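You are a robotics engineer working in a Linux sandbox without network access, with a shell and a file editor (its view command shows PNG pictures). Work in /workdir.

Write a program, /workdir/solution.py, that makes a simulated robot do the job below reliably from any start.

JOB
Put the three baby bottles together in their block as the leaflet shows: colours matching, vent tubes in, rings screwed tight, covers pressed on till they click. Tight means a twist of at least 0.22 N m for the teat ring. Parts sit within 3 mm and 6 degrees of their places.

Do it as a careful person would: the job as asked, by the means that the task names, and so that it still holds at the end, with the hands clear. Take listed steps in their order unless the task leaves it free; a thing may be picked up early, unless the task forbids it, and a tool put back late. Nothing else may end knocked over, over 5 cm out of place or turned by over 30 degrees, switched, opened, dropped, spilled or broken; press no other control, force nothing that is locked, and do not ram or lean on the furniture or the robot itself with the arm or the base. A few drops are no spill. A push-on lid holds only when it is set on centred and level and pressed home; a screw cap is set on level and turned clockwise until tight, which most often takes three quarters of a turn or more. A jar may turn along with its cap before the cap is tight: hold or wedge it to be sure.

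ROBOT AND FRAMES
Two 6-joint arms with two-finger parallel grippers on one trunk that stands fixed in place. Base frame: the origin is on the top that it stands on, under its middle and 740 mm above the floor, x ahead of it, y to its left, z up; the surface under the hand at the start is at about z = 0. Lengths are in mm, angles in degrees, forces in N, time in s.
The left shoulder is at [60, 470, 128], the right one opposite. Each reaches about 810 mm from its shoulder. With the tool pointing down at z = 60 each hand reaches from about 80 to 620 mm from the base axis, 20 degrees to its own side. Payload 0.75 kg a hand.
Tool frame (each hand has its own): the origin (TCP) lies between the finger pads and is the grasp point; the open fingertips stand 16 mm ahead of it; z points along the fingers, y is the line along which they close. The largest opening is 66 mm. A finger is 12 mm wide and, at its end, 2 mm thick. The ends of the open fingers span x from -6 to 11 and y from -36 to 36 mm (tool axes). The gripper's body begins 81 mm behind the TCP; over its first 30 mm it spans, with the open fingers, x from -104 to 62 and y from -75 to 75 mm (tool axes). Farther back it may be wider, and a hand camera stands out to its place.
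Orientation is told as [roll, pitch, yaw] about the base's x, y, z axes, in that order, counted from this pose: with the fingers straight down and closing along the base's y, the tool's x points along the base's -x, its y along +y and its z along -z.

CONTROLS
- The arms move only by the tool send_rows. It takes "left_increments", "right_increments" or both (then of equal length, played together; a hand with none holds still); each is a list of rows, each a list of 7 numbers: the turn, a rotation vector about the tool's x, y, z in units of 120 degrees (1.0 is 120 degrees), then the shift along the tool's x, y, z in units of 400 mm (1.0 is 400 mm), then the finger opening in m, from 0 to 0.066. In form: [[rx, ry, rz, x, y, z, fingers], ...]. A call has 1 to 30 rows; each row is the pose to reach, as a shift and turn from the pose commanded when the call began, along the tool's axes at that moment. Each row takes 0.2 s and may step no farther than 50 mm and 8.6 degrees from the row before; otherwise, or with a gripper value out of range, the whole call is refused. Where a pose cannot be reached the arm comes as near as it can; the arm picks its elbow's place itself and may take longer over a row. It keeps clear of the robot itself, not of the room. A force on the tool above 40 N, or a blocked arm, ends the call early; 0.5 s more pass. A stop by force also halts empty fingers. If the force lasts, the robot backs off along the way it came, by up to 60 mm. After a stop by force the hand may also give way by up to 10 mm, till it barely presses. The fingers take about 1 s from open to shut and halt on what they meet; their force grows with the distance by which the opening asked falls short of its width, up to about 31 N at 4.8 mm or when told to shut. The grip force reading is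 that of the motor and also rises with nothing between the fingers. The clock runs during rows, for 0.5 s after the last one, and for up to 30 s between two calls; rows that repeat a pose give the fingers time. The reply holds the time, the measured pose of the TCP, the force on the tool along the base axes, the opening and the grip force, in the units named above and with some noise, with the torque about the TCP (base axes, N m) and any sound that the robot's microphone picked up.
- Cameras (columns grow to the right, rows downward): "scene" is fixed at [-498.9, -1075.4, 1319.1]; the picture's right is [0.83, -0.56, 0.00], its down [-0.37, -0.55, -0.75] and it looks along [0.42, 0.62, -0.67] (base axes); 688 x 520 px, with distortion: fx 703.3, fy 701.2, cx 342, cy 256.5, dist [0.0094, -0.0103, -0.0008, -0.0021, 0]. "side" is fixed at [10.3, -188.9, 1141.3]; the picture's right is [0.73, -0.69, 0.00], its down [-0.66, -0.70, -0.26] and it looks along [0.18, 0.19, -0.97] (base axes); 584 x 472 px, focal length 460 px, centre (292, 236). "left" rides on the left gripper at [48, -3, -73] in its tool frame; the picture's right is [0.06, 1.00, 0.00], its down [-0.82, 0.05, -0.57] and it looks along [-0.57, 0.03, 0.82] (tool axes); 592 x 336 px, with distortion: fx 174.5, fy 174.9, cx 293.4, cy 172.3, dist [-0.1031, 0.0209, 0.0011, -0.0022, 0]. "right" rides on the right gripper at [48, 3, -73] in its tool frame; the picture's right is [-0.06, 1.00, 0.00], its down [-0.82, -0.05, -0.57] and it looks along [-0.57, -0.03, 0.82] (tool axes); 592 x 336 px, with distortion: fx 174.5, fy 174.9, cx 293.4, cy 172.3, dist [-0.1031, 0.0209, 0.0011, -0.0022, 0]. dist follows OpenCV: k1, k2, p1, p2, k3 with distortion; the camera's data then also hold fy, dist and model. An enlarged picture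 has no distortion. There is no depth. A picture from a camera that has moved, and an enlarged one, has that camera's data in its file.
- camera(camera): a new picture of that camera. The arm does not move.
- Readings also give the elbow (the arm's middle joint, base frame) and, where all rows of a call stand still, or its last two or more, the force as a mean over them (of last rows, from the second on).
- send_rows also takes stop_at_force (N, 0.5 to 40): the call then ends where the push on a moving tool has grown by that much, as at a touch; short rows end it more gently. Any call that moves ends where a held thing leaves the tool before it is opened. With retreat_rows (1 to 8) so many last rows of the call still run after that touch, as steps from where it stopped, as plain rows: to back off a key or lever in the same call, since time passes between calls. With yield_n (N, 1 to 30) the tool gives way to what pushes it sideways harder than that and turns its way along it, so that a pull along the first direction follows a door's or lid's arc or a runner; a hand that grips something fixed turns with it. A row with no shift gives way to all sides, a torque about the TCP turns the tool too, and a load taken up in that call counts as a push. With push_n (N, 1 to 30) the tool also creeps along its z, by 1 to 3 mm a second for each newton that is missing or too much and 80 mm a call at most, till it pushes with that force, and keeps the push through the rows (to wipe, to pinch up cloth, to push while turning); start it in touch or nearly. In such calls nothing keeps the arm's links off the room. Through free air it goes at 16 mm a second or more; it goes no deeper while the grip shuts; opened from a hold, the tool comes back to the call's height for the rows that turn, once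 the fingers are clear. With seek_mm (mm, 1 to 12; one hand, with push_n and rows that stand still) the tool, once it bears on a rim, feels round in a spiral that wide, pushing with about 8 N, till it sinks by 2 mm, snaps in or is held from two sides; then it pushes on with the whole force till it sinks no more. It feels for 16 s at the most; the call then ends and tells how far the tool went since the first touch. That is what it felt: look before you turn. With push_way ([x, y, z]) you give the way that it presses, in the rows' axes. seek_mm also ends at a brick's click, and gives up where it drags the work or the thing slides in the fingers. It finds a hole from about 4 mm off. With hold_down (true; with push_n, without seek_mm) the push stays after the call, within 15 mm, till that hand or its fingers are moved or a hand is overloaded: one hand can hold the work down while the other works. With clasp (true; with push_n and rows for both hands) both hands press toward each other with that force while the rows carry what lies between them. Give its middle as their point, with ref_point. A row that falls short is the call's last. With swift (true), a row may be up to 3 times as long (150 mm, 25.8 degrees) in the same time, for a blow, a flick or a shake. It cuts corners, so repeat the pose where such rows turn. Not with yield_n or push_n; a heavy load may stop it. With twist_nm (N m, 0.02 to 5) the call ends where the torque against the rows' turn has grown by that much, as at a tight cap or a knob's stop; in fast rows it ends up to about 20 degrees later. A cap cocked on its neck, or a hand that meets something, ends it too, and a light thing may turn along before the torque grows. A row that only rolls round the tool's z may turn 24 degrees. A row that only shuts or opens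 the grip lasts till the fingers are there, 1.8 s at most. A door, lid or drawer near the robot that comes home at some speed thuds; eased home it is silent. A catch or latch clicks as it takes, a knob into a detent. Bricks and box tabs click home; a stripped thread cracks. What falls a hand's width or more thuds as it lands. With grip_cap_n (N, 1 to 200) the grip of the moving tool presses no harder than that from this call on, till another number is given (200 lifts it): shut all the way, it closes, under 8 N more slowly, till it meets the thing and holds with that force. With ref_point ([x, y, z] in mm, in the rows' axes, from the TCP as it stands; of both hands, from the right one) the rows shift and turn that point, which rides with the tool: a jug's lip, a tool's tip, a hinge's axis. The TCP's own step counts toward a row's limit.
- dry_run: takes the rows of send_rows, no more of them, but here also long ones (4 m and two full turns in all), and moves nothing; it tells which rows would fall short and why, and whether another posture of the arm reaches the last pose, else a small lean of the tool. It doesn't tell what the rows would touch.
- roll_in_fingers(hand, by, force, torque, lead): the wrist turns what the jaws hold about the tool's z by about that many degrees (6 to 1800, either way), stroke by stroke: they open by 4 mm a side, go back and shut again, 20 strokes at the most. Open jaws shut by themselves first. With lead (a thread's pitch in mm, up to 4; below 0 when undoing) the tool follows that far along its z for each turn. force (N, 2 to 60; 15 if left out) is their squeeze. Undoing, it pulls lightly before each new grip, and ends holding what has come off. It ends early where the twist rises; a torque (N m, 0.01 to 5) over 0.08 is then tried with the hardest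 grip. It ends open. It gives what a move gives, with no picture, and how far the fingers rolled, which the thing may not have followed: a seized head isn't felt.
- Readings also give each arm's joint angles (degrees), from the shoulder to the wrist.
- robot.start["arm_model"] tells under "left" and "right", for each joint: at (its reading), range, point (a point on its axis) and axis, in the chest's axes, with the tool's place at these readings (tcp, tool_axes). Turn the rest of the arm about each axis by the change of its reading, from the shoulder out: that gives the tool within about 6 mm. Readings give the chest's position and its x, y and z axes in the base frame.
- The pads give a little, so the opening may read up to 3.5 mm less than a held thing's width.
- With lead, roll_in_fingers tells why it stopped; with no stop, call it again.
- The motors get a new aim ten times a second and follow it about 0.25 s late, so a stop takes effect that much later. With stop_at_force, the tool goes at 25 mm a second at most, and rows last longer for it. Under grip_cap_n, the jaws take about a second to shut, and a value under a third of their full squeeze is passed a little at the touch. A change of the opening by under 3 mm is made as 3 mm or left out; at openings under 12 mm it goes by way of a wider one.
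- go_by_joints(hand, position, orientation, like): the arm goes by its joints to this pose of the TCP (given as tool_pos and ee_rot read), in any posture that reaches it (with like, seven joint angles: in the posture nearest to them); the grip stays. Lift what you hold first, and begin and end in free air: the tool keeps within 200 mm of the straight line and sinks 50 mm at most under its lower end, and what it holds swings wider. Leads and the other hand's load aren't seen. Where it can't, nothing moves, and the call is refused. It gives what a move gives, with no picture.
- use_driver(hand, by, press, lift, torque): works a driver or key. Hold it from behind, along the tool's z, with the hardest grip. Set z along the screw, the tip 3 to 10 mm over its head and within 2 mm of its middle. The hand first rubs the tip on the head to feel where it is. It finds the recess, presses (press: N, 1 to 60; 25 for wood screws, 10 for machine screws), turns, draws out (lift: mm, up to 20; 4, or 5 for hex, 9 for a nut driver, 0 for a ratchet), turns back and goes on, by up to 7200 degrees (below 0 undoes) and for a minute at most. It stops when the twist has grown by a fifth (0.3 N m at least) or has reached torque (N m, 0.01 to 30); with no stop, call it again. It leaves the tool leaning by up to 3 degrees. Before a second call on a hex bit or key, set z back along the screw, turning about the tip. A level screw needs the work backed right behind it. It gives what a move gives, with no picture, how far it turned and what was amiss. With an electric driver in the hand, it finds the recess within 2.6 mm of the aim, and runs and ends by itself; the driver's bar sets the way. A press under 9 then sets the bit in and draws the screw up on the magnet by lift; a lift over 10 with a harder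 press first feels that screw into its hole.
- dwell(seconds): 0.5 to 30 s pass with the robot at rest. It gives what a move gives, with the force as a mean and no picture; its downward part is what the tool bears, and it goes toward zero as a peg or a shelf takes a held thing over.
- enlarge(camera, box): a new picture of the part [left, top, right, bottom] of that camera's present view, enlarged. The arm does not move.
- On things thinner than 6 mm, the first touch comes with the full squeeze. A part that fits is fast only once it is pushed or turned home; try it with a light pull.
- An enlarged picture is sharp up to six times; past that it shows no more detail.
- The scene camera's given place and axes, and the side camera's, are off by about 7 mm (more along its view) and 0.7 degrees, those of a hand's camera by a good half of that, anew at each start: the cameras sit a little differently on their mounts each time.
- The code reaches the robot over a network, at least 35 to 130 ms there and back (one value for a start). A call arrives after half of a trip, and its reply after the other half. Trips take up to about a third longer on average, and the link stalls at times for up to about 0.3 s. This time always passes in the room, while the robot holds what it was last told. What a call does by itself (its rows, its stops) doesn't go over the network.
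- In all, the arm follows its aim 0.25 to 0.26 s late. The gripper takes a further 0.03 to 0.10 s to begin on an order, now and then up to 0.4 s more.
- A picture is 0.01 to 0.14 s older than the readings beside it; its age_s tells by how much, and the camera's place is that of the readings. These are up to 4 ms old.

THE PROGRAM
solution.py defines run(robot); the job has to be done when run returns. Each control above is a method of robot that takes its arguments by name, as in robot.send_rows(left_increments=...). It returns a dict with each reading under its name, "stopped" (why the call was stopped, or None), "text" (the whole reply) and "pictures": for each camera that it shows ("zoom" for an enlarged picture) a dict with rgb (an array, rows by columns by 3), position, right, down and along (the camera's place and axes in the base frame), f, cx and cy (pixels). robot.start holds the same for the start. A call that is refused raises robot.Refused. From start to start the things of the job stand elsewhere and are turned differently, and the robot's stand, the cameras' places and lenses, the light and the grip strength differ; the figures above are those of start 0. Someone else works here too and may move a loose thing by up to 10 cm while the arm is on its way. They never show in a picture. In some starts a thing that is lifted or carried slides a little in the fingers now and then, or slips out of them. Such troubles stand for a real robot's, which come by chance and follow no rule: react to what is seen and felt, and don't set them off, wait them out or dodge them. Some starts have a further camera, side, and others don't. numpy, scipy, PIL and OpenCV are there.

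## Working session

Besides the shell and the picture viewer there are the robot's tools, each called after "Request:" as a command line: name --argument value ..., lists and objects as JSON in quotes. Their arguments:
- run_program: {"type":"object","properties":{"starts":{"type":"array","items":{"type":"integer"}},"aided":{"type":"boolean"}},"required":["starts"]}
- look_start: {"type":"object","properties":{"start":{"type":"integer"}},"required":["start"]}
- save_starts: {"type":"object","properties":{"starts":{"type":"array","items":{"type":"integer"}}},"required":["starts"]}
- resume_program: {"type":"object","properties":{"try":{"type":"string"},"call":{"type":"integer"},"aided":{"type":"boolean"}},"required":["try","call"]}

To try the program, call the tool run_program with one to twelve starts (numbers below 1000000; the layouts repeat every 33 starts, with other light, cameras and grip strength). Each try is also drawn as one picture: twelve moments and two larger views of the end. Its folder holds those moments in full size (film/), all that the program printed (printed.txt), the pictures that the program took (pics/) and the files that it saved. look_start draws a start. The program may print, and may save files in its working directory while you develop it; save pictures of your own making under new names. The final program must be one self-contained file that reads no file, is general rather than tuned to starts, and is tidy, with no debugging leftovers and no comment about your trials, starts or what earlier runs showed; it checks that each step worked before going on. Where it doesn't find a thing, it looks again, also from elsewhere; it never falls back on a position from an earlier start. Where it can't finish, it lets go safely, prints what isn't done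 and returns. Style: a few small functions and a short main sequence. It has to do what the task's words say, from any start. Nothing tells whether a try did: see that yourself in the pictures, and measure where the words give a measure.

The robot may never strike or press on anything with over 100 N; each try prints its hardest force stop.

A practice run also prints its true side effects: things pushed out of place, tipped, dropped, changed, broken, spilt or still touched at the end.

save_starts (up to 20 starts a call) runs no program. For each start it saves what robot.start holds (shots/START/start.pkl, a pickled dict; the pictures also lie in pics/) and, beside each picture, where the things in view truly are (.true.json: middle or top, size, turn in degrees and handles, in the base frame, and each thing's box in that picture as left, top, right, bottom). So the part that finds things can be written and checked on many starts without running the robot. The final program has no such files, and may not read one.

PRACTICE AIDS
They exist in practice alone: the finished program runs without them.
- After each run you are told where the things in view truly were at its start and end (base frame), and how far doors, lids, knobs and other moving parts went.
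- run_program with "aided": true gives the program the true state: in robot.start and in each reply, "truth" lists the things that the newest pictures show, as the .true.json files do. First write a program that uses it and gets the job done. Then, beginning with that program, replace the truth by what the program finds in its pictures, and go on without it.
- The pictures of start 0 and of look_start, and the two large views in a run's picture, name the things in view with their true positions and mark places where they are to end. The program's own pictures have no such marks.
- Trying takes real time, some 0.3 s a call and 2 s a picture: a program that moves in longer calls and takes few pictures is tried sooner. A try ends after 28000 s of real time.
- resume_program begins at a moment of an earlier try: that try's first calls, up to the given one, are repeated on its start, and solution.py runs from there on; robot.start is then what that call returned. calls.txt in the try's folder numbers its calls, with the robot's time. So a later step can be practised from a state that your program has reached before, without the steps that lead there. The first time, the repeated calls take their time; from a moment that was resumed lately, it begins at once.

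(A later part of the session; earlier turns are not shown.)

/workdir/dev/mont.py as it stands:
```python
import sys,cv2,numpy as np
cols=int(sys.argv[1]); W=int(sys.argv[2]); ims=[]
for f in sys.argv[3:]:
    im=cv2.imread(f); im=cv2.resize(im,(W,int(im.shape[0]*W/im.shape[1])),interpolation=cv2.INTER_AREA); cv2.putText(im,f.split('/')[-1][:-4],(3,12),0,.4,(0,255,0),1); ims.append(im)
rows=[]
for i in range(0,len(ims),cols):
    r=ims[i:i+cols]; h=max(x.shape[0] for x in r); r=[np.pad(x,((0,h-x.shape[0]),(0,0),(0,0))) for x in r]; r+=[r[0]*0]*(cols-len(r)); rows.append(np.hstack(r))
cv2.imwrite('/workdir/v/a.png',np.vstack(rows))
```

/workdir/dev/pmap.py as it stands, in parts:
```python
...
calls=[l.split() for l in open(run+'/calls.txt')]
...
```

View /workdir/v/a.png

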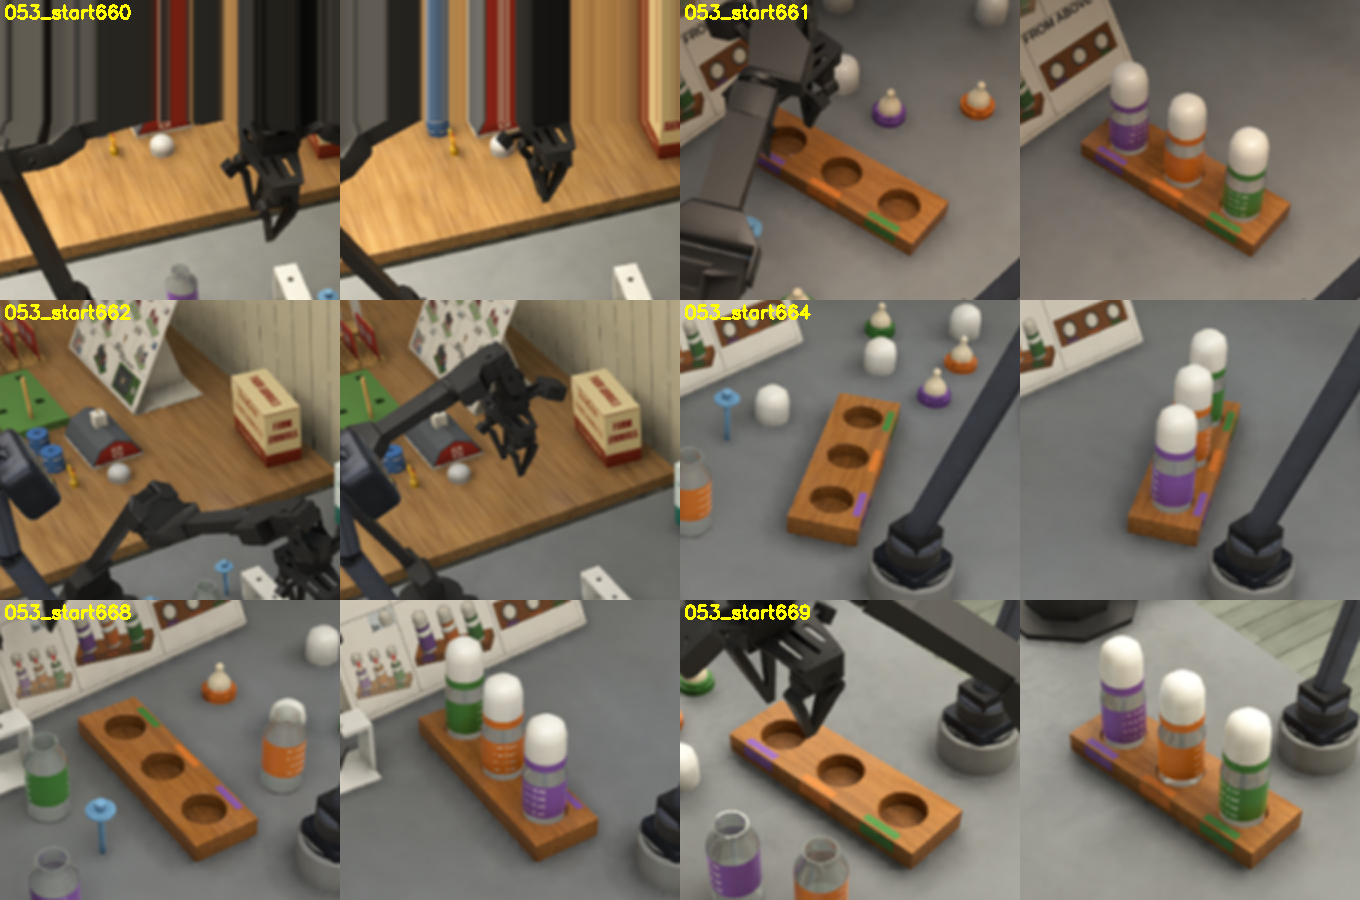

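```bash
cd /workdir; ls runs/053_start660/film | tail -3; python3 dev/mont.py 2 688 $(ls runs/053_start660/film/*.png | tail -1) $(ls runs/053_start662/film/*.png | tail -1); head -c 600 runs/053_start669/calls.txt; echo; grep -c . runs/053_start669/calls.txt; grep -n -i 'stop' runs/053_start669/calls.txt | cut -c1-220 | head -20
```

```text
09_952s.png
10_1118s.png
11_1248s.png
1 4.0 s send_rows
2 9.5 s send_rows
3 9.6 s camera
4 11.0 s enlarge
5 11.7 s enlarge
6 16.6 s send_rows
7 16.6 s camera
8 17.3 s enlarge
9 17.9 s enlarge
10 22.0 s send_rows
11 22.1 s camera
12 22.3 s enlarge
13 22.6 s enlarge
14 27.0 s send_rows
15 27.1 s camera
16 27.4 s enlarge
17 27.6 s enlarge
18 33.9 s send_rows
19 33.9 s camera
20 34.1 s enlarge
21 34.3 s enlarge
22 39.9 s send_rows
23 45.3 s send_rows
24 45.3 s camera
25 45.8 s enlarge
26 46.1 s enlarge
27 50.5 s send_rows
28 50.5 s camera
29 50.8 s enlarge
30 50.9 s enlarge
31 55.1 s send_rows
32 55.1 s camera
33 55.3 s enlarge
34 55.
521
```

View /workdir/v/a.png

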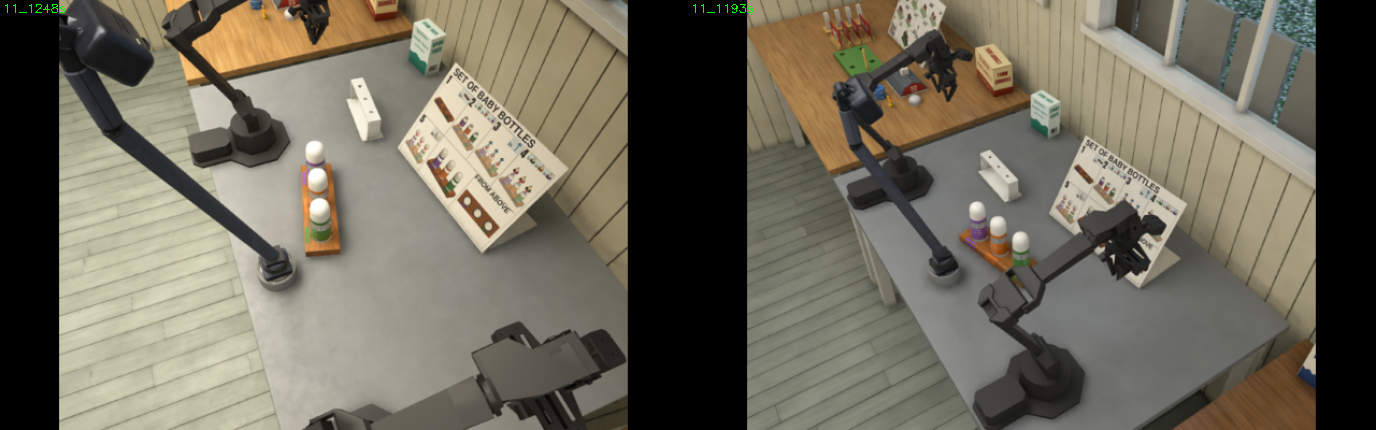

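Request:
run_program --starts '[671,673,676,681,687,690]' --aided false

```text
start 671: the program ran to its end; ended at 2361 s after 1021 calls; force stops 0; side effects: none; picture: runs/054_start671/film.png
truly, at the start (base frame, mm): bottle block middle [229.0, 33.0, 15.0], turned 30.0 degrees; vented bottle middle [490.0, 306.0, 56.0], turned -81.0 degrees; vent tube middle [275.0, 351.0, 43.0], turned 130.0 degrees; vented bottle middle [268.0, 192.0, 56.0], turned 8.0 degrees; vent tube middle [467.0, 406.0, 43.0], turned -163.0 degrees; vented bottle middle [327.0, 525.0, 56.0], turned 84.0 degrees; vent tube middle [252.0, 435.0, 12.0], turned 5.0 degrees; teat ring middle [261.0, -495.0, 27.0], turned -133.0 degrees; teat cover middle [364.0, -175.0, 25.0], turned 146.0 degrees; teat ring middle [263.0, -175.0, 27.0], turned 164.0 degrees; teat cover middle [148.0, -240.0, 25.0], turned 152.0 degrees; teat ring middle [335.0, -365.0, 27.0], turned 2.0 degrees; teat cover middle [560.0, -359.0, 25.0], turned 26.0 degrees; tube stand middle [405.0, 330.0, 42.0], turned -90.0 degrees; bottle leaflet middle [594.0, -9.0, 133.0], turned -81.0 degrees
truly, at the end (base frame, mm): bottle block middle [229.0, 33.0, 15.0], turned 30.0 degrees; vented bottle middle [147.0, -13.0, 64.0], turned 11.0 degrees; vent tube middle [231.0, 34.0, 92.0], turned -111.0 degrees; vented bottle middle [230.0, 33.0, 64.0], turned -166.0 degrees; vent tube middle [323.0, 77.0, 77.0], turned -42.0 degrees; vented bottle middle [322.0, 76.0, 106.0], turned -72.0 degrees; vent tube middle [147.0, -12.0, 92.0], turned -37.0 degrees; teat ring middle [147.0, -13.0, 135.0], turned -84.0 degrees; teat cover middle [364.0, -175.0, 25.0], turned 146.0 degrees; teat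 ring middle [230.0, 33.0, 135.0], turned -166.0 degrees; teat cover middle [148.0, -240.0, 25.0], turned 152.0 degrees; teat ring middle [322.0, 76.0, 34.0], turned -96.0 degrees; teat cover middle [560.0, -359.0, 25.0], turned 26.0 degrees; tube stand middle [405.0, 330.0, 42.0], turned -90.0 degrees
Stopped, because a ring is nowhere to be seen.
Not fitted: green ring, white cover, white cover, white cover

start 673: the program ran to its end; ended at 1319 s after 582 calls; force stops 0; side effects: none; picture: runs/054_start673/film.png
truly, at the start (base frame, mm): bottle block middle [235.0, 163.0, 15.0], turned -74.0 degrees; vented bottle middle [563.0, 362.0, 56.0], turned 108.0 degrees; vent tube middle [404.0, 583.0, 43.0], turned -13.0 degrees; vented bottle middle [370.0, 99.0, 56.0], turned 80.0 degrees; vent tube middle [338.0, 604.0, 43.0], turned -27.0 degrees; vented bottle middle [201.0, 407.0, 56.0], turned 86.0 degrees; vent tube middle [323.0, 393.0, 12.0], turned 30.0 degrees; teat ring middle [98.0, -316.0, 27.0], turned -94.0 degrees; teat cover middle [370.0, 244.0, 25.0], turned 157.0 degrees; teat ring middle [400.0, -276.0, 27.0], turned 23.0 degrees; teat cover middle [299.0, -326.0, 25.0], turned -178.0 degrees; teat ring middle [221.0, -199.0, 27.0], turned 35.0 degrees; teat cover middle [335.0, -61.0, 25.0], turned 168.0 degrees; bottle leaflet middle [556.0, 69.0, 133.0], turned -99.0 degrees; tube stand middle [405.0, 430.0, 42.0], turned -90.0 degrees
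truly, at the end (base frame, mm): bottle block middle [234.0, 164.0, 15.0], turned -74.0 degrees; vented bottle middle [209.0, 255.0, 64.0], turned -112.0 degrees; vent tube middle [260.0, 73.0, 92.0], turned 92.0 degrees; vented bottle middle [235.0, 163.0, 64.0], turned -125.0 degrees; vent tube middle [235.0, 164.0, 92.0], turned 40.0 degrees; vented bottle middle [259.0, 73.0, 64.0], turned -129.0 degrees; vent tube middle [210.0, 255.0, 92.0], turned 32.0 degrees; teat ring middle [209.0, 255.0, 135.0], turned -72.0 degrees; teat cover middle [209.0, 255.0, 145.0], turned 134.0 degrees; teat ring middle [235.0, 163.0, 135.0], turned 143.0 degrees; teat cover middle [259.0, 73.0, 145.0], turned -116.0 degrees; teat ring middle [259.0, 73.0, 135.0], turned 81.0 degrees; teat cover middle [235.0, 163.0, 145.0], turned 174.0 degrees; tube stand middle [405.0, 430.0, 42.0], turned -90.0 degrees

start 676: the program ran to its end; ended at 1396 s after 621 calls; force stops 0; side effects: none; picture: runs/054_start676/film.png
truly, at the start (base frame, mm): bottle block middle [234.0, 10.0, 15.0], turned -80.0 degrees; vented bottle middle [306.0, 472.0, 56.0], turned 156.0 degrees; vent tube middle [408.0, 387.0, 14.0], turned 162.0 degrees; vented bottle middle [399.0, 26.0, 56.0], turned -49.0 degrees; vent tube middle [184.0, 395.0, 43.0], turned -54.0 degrees; vented bottle middle [291.0, 321.0, 56.0], turned 7.0 degrees; vent tube middle [467.0, 348.0, 43.0], turned -41.0 degrees; teat ring middle [155.0, -368.0, 27.0], turned -173.0 degrees; teat cover middle [162.0, -208.0, 25.0], turned -98.0 degrees; teat ring middle [400.0, -399.0, 27.0], turned 92.0 degrees; teat cover middle [269.0, -208.0, 25.0], turned -160.0 degrees; teat ring middle [375.0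, -256.0, 27.0], turned 172.0 degrees; teat cover middle [272.0, -393.0, 25.0], turned 28.0 degrees; bottle leaflet middle [602.0, 78.0, 133.0], turned -90.0 degrees; tube stand middle [404.0, 308.0, 42.0], turned -81.0 degrees
truly, at the end (base frame, mm): bottle block middle [233.0, 11.0, 15.0], turned -80.0 degrees; vented bottle middle [218.0, 105.0, 64.0], turned -12.0 degrees; vent tube middle [249.0, -83.0, 92.0], turned -177.0 degrees; vented bottle middle [233.0, 11.0, 64.0], turned 151.0 degrees; vent tube middle [219.0, 105.0, 92.0], turned 177.0 degrees; vented bottle middle [250.0, -83.0, 64.0], turned 132.0 degrees; vent tube middle [233.0, 11.0, 92.0], turned 115.0 degrees; teat ring middle [218.0, 105.0, 135.0], turned 79.0 degrees; teat cover middle [250.0, -83.0, 145.0], turned -100.0 degrees; teat ring middle [233.0, 11.0, 135.0], turned -150.0 degrees; teat cover middle [218.0, 105.0, 145.0], turned 174.0 degrees; teat ring middle [250.0, -83.0, 135.0], turned -148.0 degrees; teat cover middle [233.0, 11.0, 145.0], turned 80.0 degrees; tube stand middle [403.0, 308.0, 42.0], turned -81.0 degrees

start 681: the program ran to its end; ended at 2176 s after 1008 calls; force stops 6, the hardest at 40 N; side effects: none; picture: runs/054_start681/film.png
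truly, at the start (base frame, mm): bottle block middle [288.0, 8.0, 15.0], turned 170.0 degrees; vented bottle middle [252.0, 495.0, 56.0], turned -87.0 degrees; vent tube middle [323.0, 556.0, 43.0], turned 114.0 degrees; vented bottle middle [225.0, 140.0, 56.0], turned -135.0 degrees; vent tube middle [365.0, 204.0, 43.0], turned 91.0 degrees; vented bottle middle [254.0, 287.0, 56.0], turned -96.0 degrees; vent tube middle [371.0, 314.0, 15.0], turned 93.0 degrees; teat ring middle [163.0, -134.0, 27.0], turned -104.0 degrees; teat cover middle [341.0, 129.0, 25.0], turned -35.0 degrees; teat ring middle [291.0, -295.0, 27.0], turned -98.0 degrees; teat cover middle [370.0, -250.0, 25.0], turned 127.0 degrees; teat ring middle [353.0, -118.0, 27.0], turned -96.0 degrees; teat cover middle [190.0, -329.0, 25.0], turned -165.0 degrees; bottle leaflet middle [610.0, 115.0, 133.0], turned -93.0 degrees; tube stand middle [421.0, 354.0, 42.0], turned -82.0 degrees
truly, at the end (base frame, mm): bottle block middle [288.0, 5.0, 15.0], turned 169.0 degrees; vented bottle middle [381.0, -12.0, 64.0], turned -10.0 degrees; vent tube middle [288.0, 5.0, 92.0], turned -34.0 degrees; vented bottle middle [288.0, 6.0, 64.0], turned 166.0 degrees; vented bottle middle [194.0, 23.0, 64.0], turned -147.0 degrees; vent tube middle [381.0, -13.0, 92.0], turned 170.0 degrees; teat ring middle [381.0, -12.0, 135.0], turned 171.0 degrees; teat cover middle [288.0, 6.0, 145.0], turned -54.0 degrees; teat ring middle [288.0, 6.0, 135.0], turned 24.0 degrees; teat cover middle [381.0, -12.0, 145.0], turned 147.0 degrees; teat ring middle [194.0, 23.0, 135.0], turned -132.0 degrees; teat cover middle [194.0, 23.0, 145.0], turned -141.0 degrees; tube stand middle [421.0, 354.0, 42.0],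 turned -82.0 degrees

start 687: the program ran to its end; ended at 1489 s after 652 calls; force stops 0; side effects: none; picture: runs/054_start687/film.png
truly, at the start (base frame, mm): bottle block middle [283.0, -62.0, 15.0], turned 87.0 degrees; vented bottle middle [291.0, 388.0, 56.0], turned -164.0 degrees; vent tube middle [188.0, 369.0, 43.0], turned 135.0 degrees; vented bottle middle [127.0, 186.0, 56.0], turned 106.0 degrees; vent tube middle [447.0, 281.0, 43.0], turned 178.0 degrees; vented bottle middle [450.0, 499.0, 56.0], turned -47.0 degrees; vent tube middle [206.0, 308.0, 12.0], turned -25.0 degrees; teat ring middle [607.0, -290.0, 27.0], turned -85.0 degrees; teat cover middle [159.0, -268.0, 25.0], turned -4.0 degrees; teat ring middle [487.0, -287.0, 27.0], turned -97.0 degrees; teat cover middle [246.0, -414.0, 25.0], turned 39.0 degrees; teat ring middle [334.0, -378.0, 27.0], turned -166.0 degrees; teat cover middle [403.0, -293.0, 25.0], turned -146.0 degrees; bottle leaflet middle [512.0, -14.0, 133.0], turned -93.0 degrees; tube stand middle [401.0, 332.0, 42.0], turned -96.0 degrees
truly, at the end (base frame, mm): bottle block middle [283.0, -63.0, 15.0], turned 87.0 degrees; vented bottle middle [278.0, -158.0, 64.0], turned -80.0 degrees; vent tube middle [289.0, 33.0, 92.0], turned 126.0 degrees; vented bottle middle [283.0, -63.0, 64.0], turned -88.0 degrees; vent tube middle [284.0, -64.0, 92.0], turned -76.0 degrees; vented bottle middle [288.0, 33.0, 64.0], turned -108.0 degrees; vent tube middle [278.0, -158.0, 92.0], turned -44.0 degrees; teat ring middle [278.0, -158.0, 135.0], turned 143.0 degrees; teat cover middle [278.0, -158.0, 145.0], turned -13.0 degrees; teat ring middle [283.0, -63.0, 135.0], turned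 -62.0 degrees; teat cover middle [283.0, -63.0, 145.0], turned 82.0 degrees; teat ring middle [288.0, 33.0, 135.0], turned 43.0 degrees; teat cover middle [288.0, 33.0, 145.0], turned -94.0 degrees; tube stand middle [401.0, 332.0, 42.0], turned -96.0 degrees

start 690: the program ran to its end; ended at 1366 s after 598 calls; force stops 0; side effects: none; picture: runs/054_start690/film.png
truly, at the start (base frame, mm): bottle block middle [230.0, 108.0, 15.0], turned -150.0 degrees; vented bottle middle [251.0, 582.0, 56.0], turned -48.0 degrees; vent tube middle [479.0, 397.0, 43.0], turned -145.0 degrees; vented bottle middle [267.0, 319.0, 56.0], turned 165.0 degrees; vent tube middle [189.0, 376.0, 43.0], turned 28.0 degrees; vented bottle middle [572.0, 426.0, 56.0], turned -98.0 degrees; vent tube middle [417.0, 566.0, 12.0], turned -94.0 degrees; teat ring middle [373.0, -163.0, 27.0], turned 86.0 degrees; teat cover middle [336.0, -412.0, 25.0], turned 65.0 degrees; teat ring middle [274.0, -273.0, 27.0], turned 114.0 degrees; teat cover middle [151.0, -336.0, 25.0], turned -16.0 degrees; teat ring middle [520.0, -183.0, 27.0], turned -14.0 degrees; teat cover middle [163.0, -173.0, 25.0], turned 122.0 degrees; tube stand middle [405.0, 430.0, 42.0], turned -90.0 degrees; bottle leaflet middle [612.0, 105.0, 133.0], turned -96.0 degrees; milk filters box middle [725.0, -740.0, 80.0], turned -83.0 degrees
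truly, at the end (base frame, mm): bottle block middle [230.0, 108.0, 15.0], turned -150.0 degrees; vented bottle middle [313.0, 155.0, 64.0], turned 98.0 degrees; vent tube middle [149.0, 61.0, 92.0], turned 21.0 degrees; vented bottle middle [231.0, 108.0, 64.0], turned 42.0 degrees; vent tube middle [312.0, 154.0, 92.0], turned -109.0 degrees; vented bottle middle [149.0, 62.0, 64.0], turned 38.0 degrees; vent tube middle [231.0, 109.0, 92.0], turned -32.0 degrees; teat ring middle [313.0, 155.0, 135.0], turned -120.0 degrees; teat cover middle [149.0, 62.0, 145.0], turned 148.0 degrees; teat ring middle [231.0, 108.0, 135.0], turned -92.0 degrees; teat cover middle [231.0, 108.0, 145.0], turned 163.0 degrees; teat ring middle [149.0, 62.0, 135.0], turned 70.0 degrees; teat cover middle [313.0, 155.0, 145.0], turned 149.0 degrees; tube stand middle [405.0, 430.0, 42.0], turned -90.0 degrees
```

```bash
cd /workdir; for d in runs/054_*; do echo "$d: [$(cat $d/printed.txt)]"; done; cat dev/pmap.py; ls runs/054_start671/film runs/054_start681/film
```

```text
runs/054_start671: [Stopped, because a ring is nowhere to be seen.
Not fitted: green ring, white cover, white cover, white cover]
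runs/054_start673: []
runs/054_start676: []
runs/054_start681: []
runs/054_start687: []
runs/054_start690: []
import glob,os,sys,subprocess
run='/workdir/runs/'+sys.argv[1]
calls=[l.split() for l in open(run+'/calls.txt')]
ns=[int(c[0]) for c in calls if c[3] in('camera','enlarge')]
files=sorted((f for f in glob.glob(run+'/pics/*.png') if not os.path.basename(f).startswith('000_')),key=lambda f:int(os.path.basename(f).split('_')[0]))
m=dict(zip(ns,files)); a,b=int(sys.argv[2]),int(sys.argv[3]); step=int(sys.argv[4]) if len(sys.argv)>4 else 1
print(' '.join('%s:%s:%s'%(c[0],c[1],os.path.basename(m[int(c[0])])[:-4] if int(c[0]) in m else 's') for c in calls if a<=int(c[0])<=b))
sel=[f for n,f in m.items() if a<=n<=b and 'zoom' not in f][::step][:20]
subprocess.run(['python3','/workdir/dev/mont.py','4','480']+sel)
runs/054_start671/film:
00_0s.png
01_50s.png
02_103s.png
03_223s.png
04_353s.png
05_546s.png
06_763s.png
07_943s.png
08_1163s.png
09_1601s.png
10_1975s.png
11_2361s.png

runs/054_start681/film:
00_0s.png
01_57s.png
02_112s.png
03_207s.png
04_323s.png
05_505s.png
06_732s.png
07_906s.png
08_1127s.png
09_1464s.png
10_1806s.png
11_2176s.png
```

View /workdir/runs/054_start671/film.png

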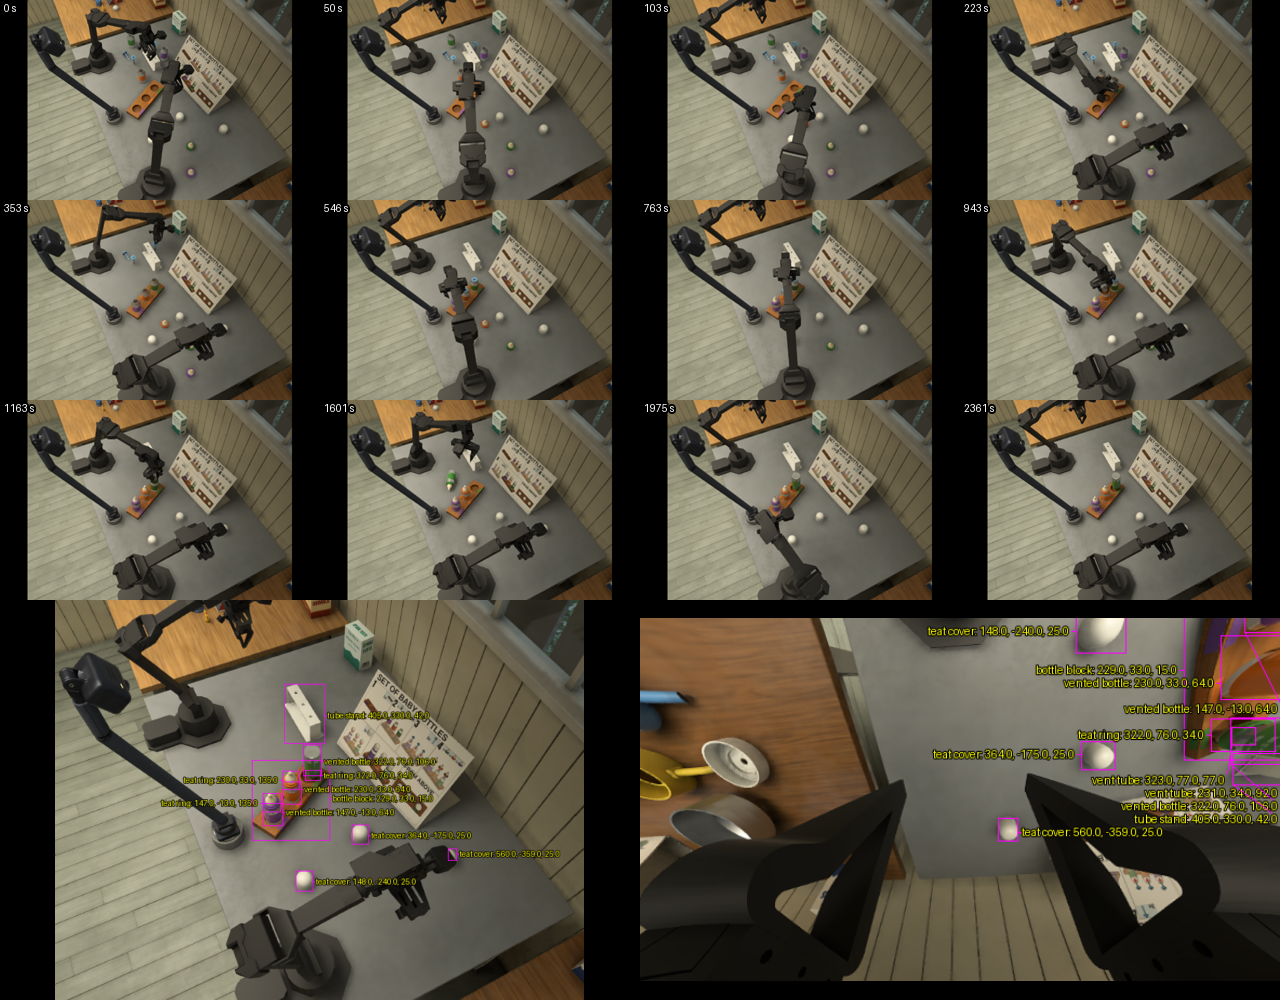

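View /workdir/runs/054_start681/film.png

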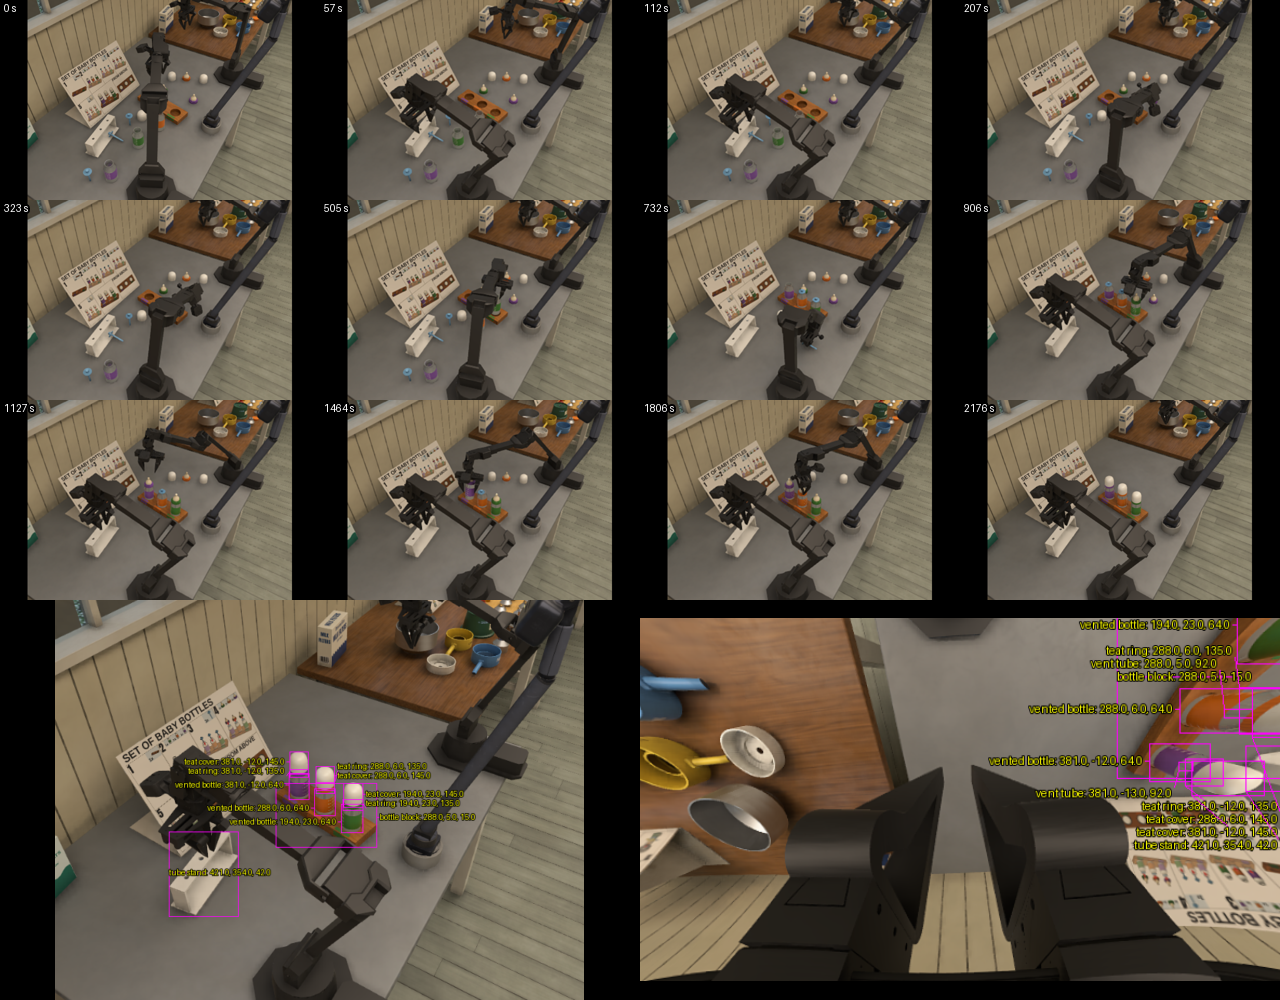

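```bash
cd /workdir; awk '$2>=860 && $2<=1300 {printf "%s:%s:%s ",$1,$2,substr($4,1,1)}' runs/054_start671/calls.txt | cut -c1-4000; echo; python3 dev/pmap.py 054_start671 385 470 >/dev/null
```

```text
378:865.2:s 379:866.1:s 380:867.8:s 381:869.1:s 382:875.8:s 383:880.0:s 384:881.2:s 385:883.0:s 386:889.7:s 387:895.9:s 388:897.8:s 389:899.4:s 390:902.0:s 391:903.6:s 392:904.8:s 393:907.7:s 394:909.0:s 395:910.0:s 396:913.0:s 397:914.7:s 398:915.9:s 399:921.0:s 400:922.2:s 401:923.2:s 402:927.0:s 403:929.7:s 404:931.2:s 405:933.0:s 406:935.7:s 407:937.4:s 408:938.6:s 409:939.9:s 410:941.9:s 411:943.1:s 412:944.1:s 413:946.9:s 414:949.5:s 415:951.1:s 416:952.1:s 417:954.7:s 418:956.5:s 419:957.7:s 420:958.9:s 421:963.3:s 422:964.5:s 423:965.5:s 424:968.5:s 425:969.6:s 426:972.6:s 427:972.7:c 428:979.7:s 429:985.5:s 430:985.6:c 431:988.6:s 432:988.7:c 433:991.5:s 434:993.0:s 435:996.0:s 436:996.1:c 437:1002.8:s 438:1002.9:c 439:1006.2:s 440:1006.3:c 441:1009.7:s 442:1012.5:s 443:1012.6:c 444:1015.4:s 445:1018.0:s 446:1022.6:s 447:1026.1:s 448:1029.7:s 449:1029.8:c 450:1031.4:s 451:1034.4:s 452:1034.6:c 453:1041.4:s 454:1042.2:s 455:1048.7:s 456:1048.8:c 457:1051.7:s 458:1051.8:c 459:1054.6:s 460:1057.2:s 461:1058.8:s 462:1060.0:s 463:1066.7:s 464:1071.5:s 465:1072.7:s 466:1074.1:s 467:1080.8:s 468:1087.4:s 469:1088.2:s 470:1089.9:s 471:1091.2:s 472:1097.8:s 473:1102.0:s 474:1103.2:s 475:1104.9:s 476:1111.6:s 477:1117.8:s 478:1119.3:s 479:1120.5:s 480:1127.0:s 481:1128.2:s 482:1129.2:s 483:1133.6:s 484:1135.3:s 485:1136.6:s 486:1139.2:s 487:1140.7:s 488:1141.9:s 489:1149.6:s 490:1150.8:s 491:1152.6:s 492:1157.1:s 493:1158.8:s 494:1160.0:s 495:1161.9:s 496:1163.1:s 497:1164.6:s 498:1167.4:s 499:1170.0:s 500:1172.6:s 501:1174.2:s 502:1175.2:s 503:1177.8:s 504:1179.3:s 505:1181.2:s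 506:1183.8:s 507:1185.5:s 508:1186.8:s 509:1191.8:s 510:1193.0:s 511:1194.9:s 512:1198.7:s 513:1200.2:s 514:1201.4:s 515:1202.7:s 516:1210.1:s 517:1211.3:s 518:1212.7:s 519:1216.5:s 520:1218.3:s 521:1219.5:s 522:1220.7:s 523:1227.5:s 524:1228.7:s 525:1230.1:s 526:1233.5:s 527:1236.2:s 528:1238.8:s 529:1240.3:s 530:1241.5:s 531:1242.8:s 532:1246.3:s 533:1247.5:s 534:1249.5:s 535:1252.8:s 536:1255.4:s 537:1258.0:s 538:1259.7:s 539:1261.7:s 540:1264.3:s 541:1265.9:s 542:1267.5:s 543:1270.2:s 544:1271.8:s 545:1273.4:s 546:1276.0:s 547:1277.7:s 548:1279.1:s 549:1281.7:s 550:1283.3:s 551:1285.0:s 552:1287.6:s 553:1288.8:s 554:1289.8:s 555:1292.9:s 556:1296.2:s 557:1296.3:c 558:1297.8:s 559:1299.7:s 
```

View /workdir/v/a.png

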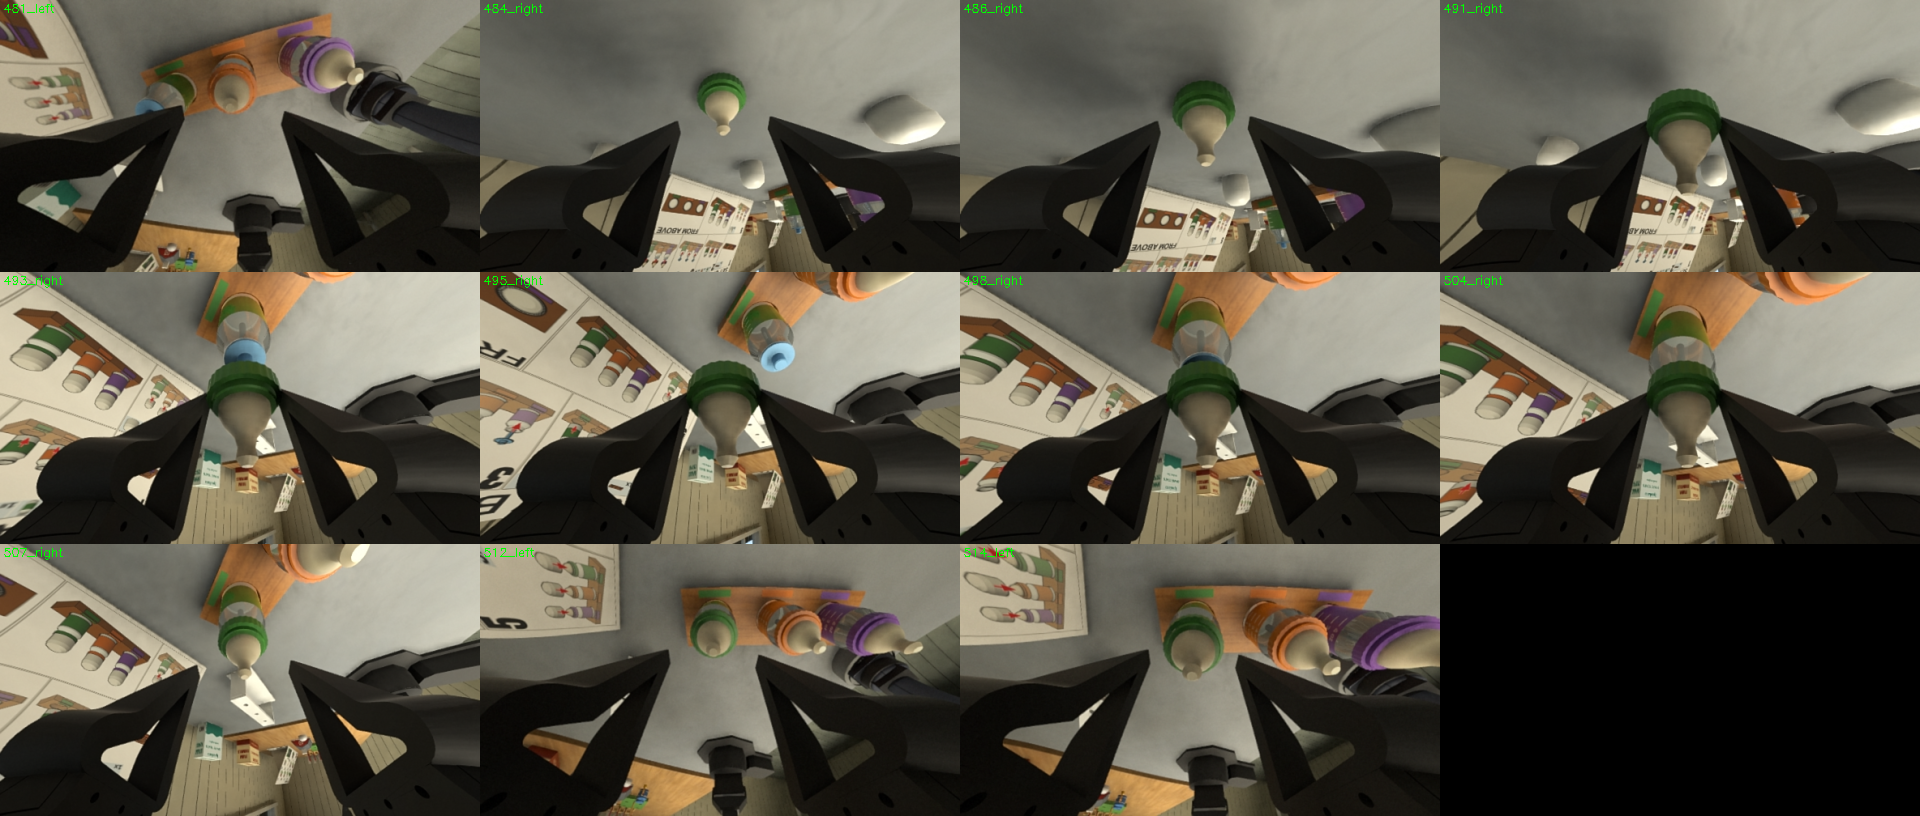

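```bash
cd /workdir; python3 dev/pmap.py 054_start671 555 680 | cut -c1-3000
```

```text
555:1292.9:s 556:1296.2:s 557:1296.3:617_left 558:1297.8:s 559:1299.7:s 560:1302.7:s 561:1309.3:s 562:1309.5:622_left 563:1310.0:623_zoom 564:1310.7:624_zoom 565:1316.8:s 566:1316.9:626_left 567:1317.4:627_zoom 568:1317.8:628_zoom 569:1322.2:s 570:1322.2:630_left 571:1322.7:631_zoom 572:1323.0:632_zoom 573:1327.4:s 574:1327.5:634_left 575:1327.9:635_zoom 576:1328.3:636_zoom 577:1332.4:s 578:1332.5:638_left 579:1332.7:639_zoom 580:1333.0:640_zoom 581:1337.1:s 582:1337.2:642_left 583:1337.6:643_zoom 584:1338.1:644_zoom 585:1344.4:s 586:1344.5:646_left 587:1345.2:647_zoom 588:1345.7:648_zoom 589:1351.6:s 590:1356.8:s 591:1356.9:651_right 592:1357.4:652_zoom 593:1358.1:653_zoom 594:1362.5:s 595:1362.6:656_right 596:1363.0:657_zoom 597:1363.3:658_zoom 598:1367.9:s 599:1368.0:660_right 600:1368.3:661_zoom 601:1368.5:662_zoom 602:1373.0:s 603:1373.2:664_right 604:1373.4:665_zoom 605:1373.6:666_zoom 606:1380.3:s 607:1380.4:668_right 608:1380.8:669_zoom 609:1381.0:670_zoom 610:1386.6:s 611:1392.2:s 612:1392.3:673_left 613:1397.1:674_zoom 614:1402.2:675_zoom 615:1413.0:s 616:1413.1:677_left 617:1417.9:678_zoom 618:1418.6:679_zoom 619:1425.1:s 620:1425.2:681_left 621:1425.6:682_zoom 622:1425.8:683_zoom 623:1433.4:s 624:1433.5:685_left 625:1436.4:s 626:1436.5:688_left 627:1437.5:s 628:1438.3:s 629:1440.2:s 630:1443.3:s 631:1443.4:693_left 632:1450.3:s 633:1450.4:695_left 634:1453.5:s 635:1453.6:697_left 636:1458.4:s 637:1459.6:s 638:1462.7:s 639:1462.8:701_left 640:1464.1:s 641:1465.0:s 642:1468.0:s 643:1473.8:s 644:1474.0:706_left 645:1474.3:707_zoom 646:1478.7:708_zoom 647:1489.5:s 648:1489.6:710_left 649:1494.2:711_zoom 650:1499.0:712_zoom 651:1508.2:s 652:1508.4:714_left 653:1509.6:715_zoom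 654:1511.2:716_zoom 655:1517.3:s 656:1517.4:719_left 657:1520.3:720_zoom 658:1523.2:721_zoom 659:1527.9:s 660:1528.0:723_left 661:1528.7:724_zoom 662:1529.1:725_zoom 663:1533.4:s 664:1533.6:727_left 665:1535.2:728_zoom 666:1536.3:729_zoom 667:1542.8:s 668:1543.0:731_left 669:1543.6:732_zoom 670:1543.8:733_zoom 671:1550.5:s 672:1551.8:s 673:1551.9:736_left 674:1552.2:737_zoom 675:1552.8:738_zoom 676:1559.0:s 677:1559.1:740_left 678:1559.4:741_zoom 679:1564.2:742_zoom 680:1572.6:s
```

View /workdir/v/a.png

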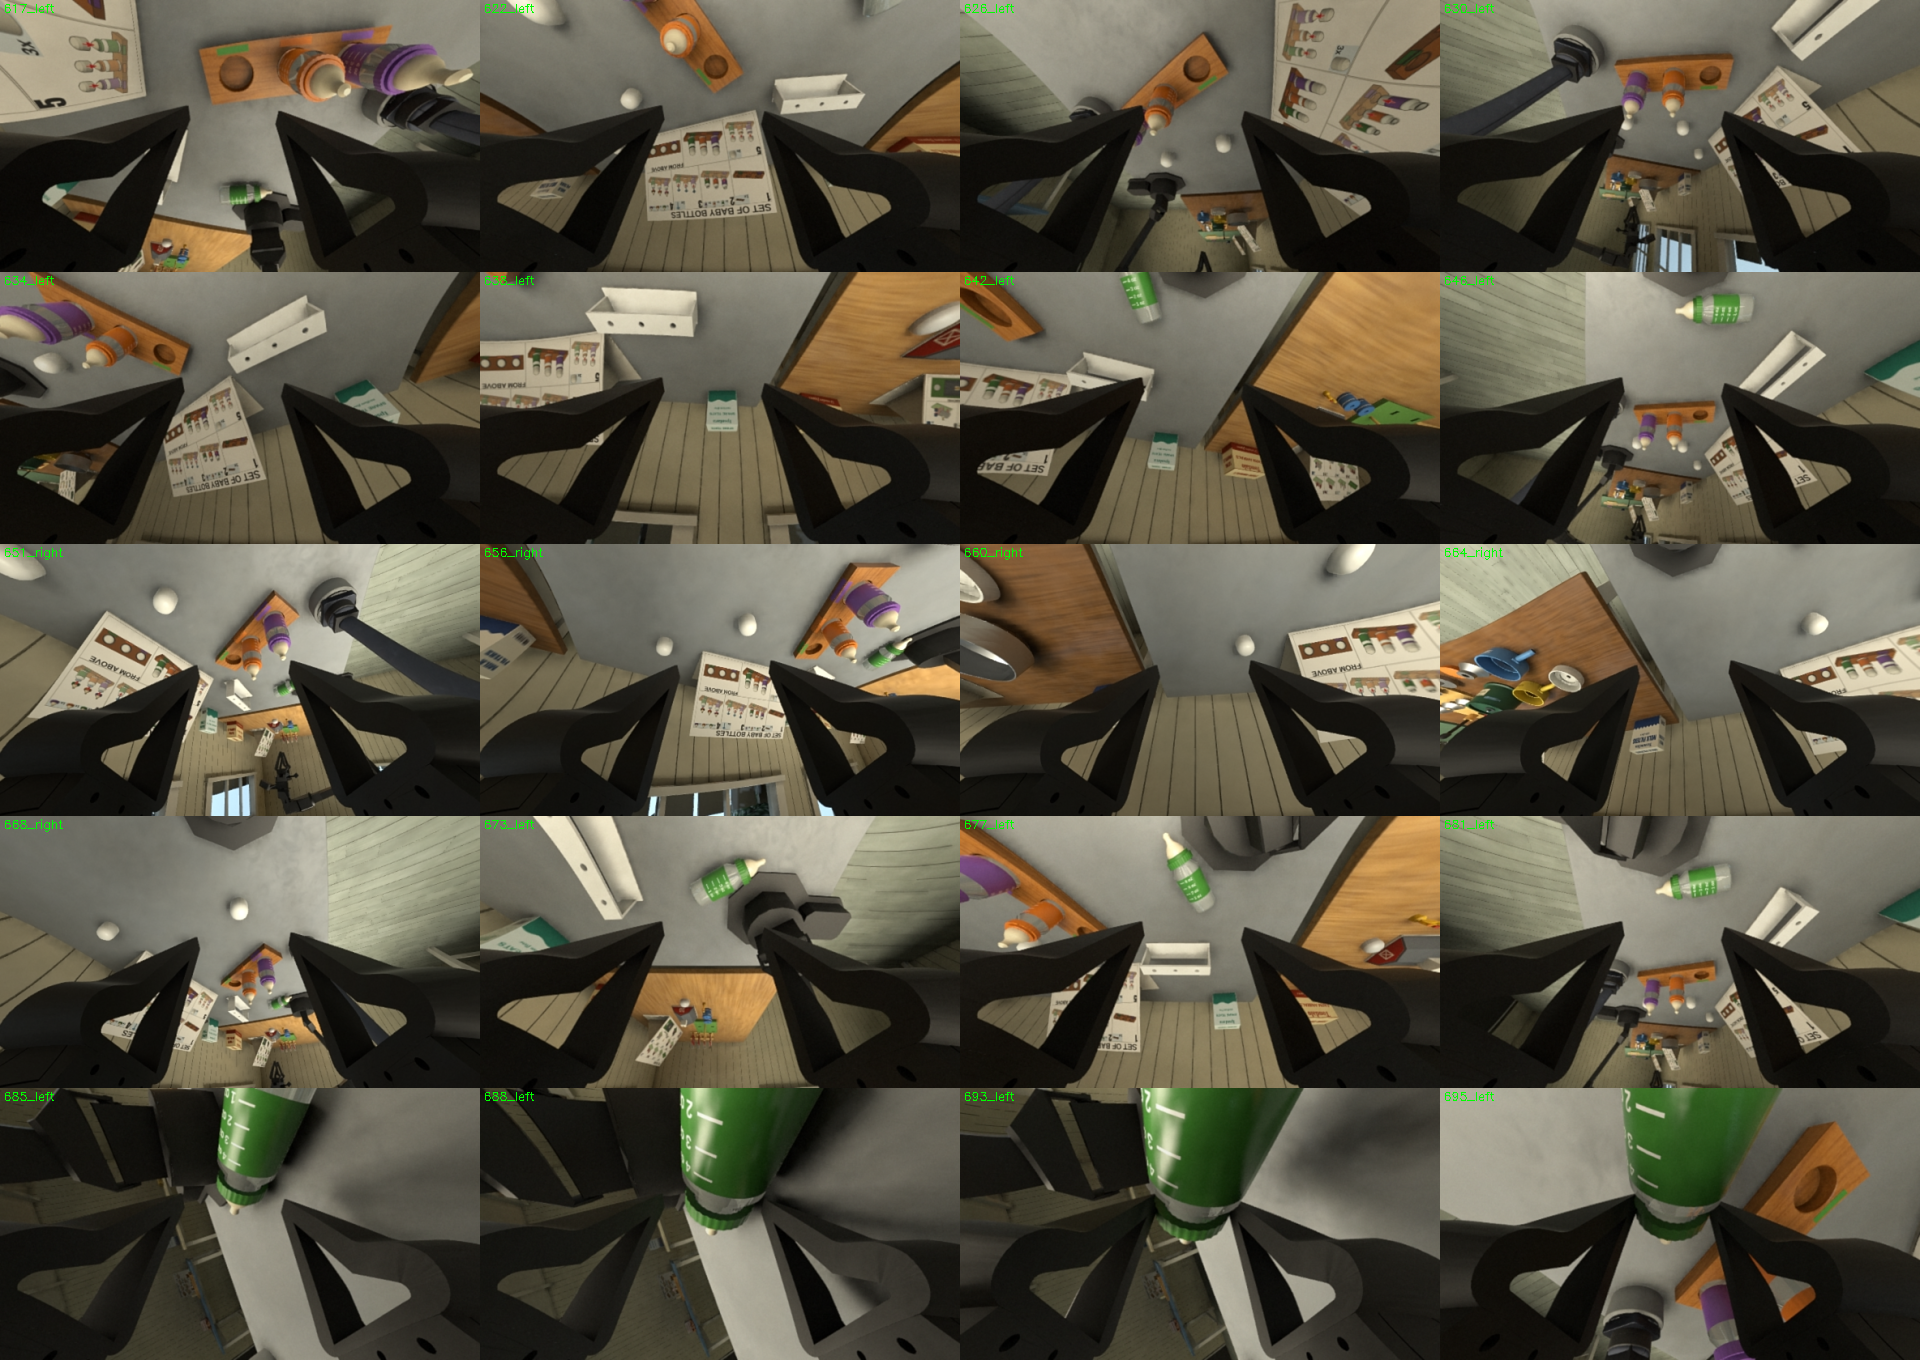

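```bash
cd /workdir; python3 - <<'E'
c=[l.split() for l in open('runs/054_start681/calls.txt')]
print(' '.join('%s:%.0f'%(x[0],float(x[1])) for x in c if x[3]=='camera' and float(x[1])>480))
E
python3 dev/pmap.py 054_start681 290 800 3 >/dev/null
```

```text
230:481 234:488 236:493 238:496 241:502 247:520 250:524 252:529 254:532 258:540 260:544 262:547 265:553 270:569 273:573 275:580 277:583 281:590 284:598 286:602 289:608 295:626 298:630 300:635 302:638 306:645 308:650 310:654 313:660 316:664 319:672 321:675 325:682 328:690 329:690 331:694 334:698 336:706 338:709 342:717 344:723 346:726 350:735 352:741 354:744 358:751 361:759 363:762 366:769 369:774 372:786 374:789 378:797 380:801 381:801 383:804 386:809 388:814 390:817 394:824 396:829 398:832 401:838 404:847 406:851 409:858 412:863 415:872 417:875 494:1067 497:1076 499:1079 503:1086 505:1091 507:1094 510:1101 516:1118 519:1122 521:1127 523:1130 525:1133 705:1495 707:1498 761:1604 763:1611 765:1614 769:1622 771:1628 773:1631 776:1637 778:1641 782:1653 785:1657 788:1668 790:1671 899:1947 902:1958 904:1961 908:1969 910:1975 912:1978 915:1984 918:1993 921:1997 923:2000 925:2004 933:2017 936:2030 938:2033 942:2040 944:2045 946:2048 949:2054 951:2059 954:2066 957:2071 959:2074 961:2077 969:2092 972:2103 974:2106 978:2114 980:2119 982:2122 985:2128 989:2138 992:2146 995:2150 997:2153 999:2156 1007:2170
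```

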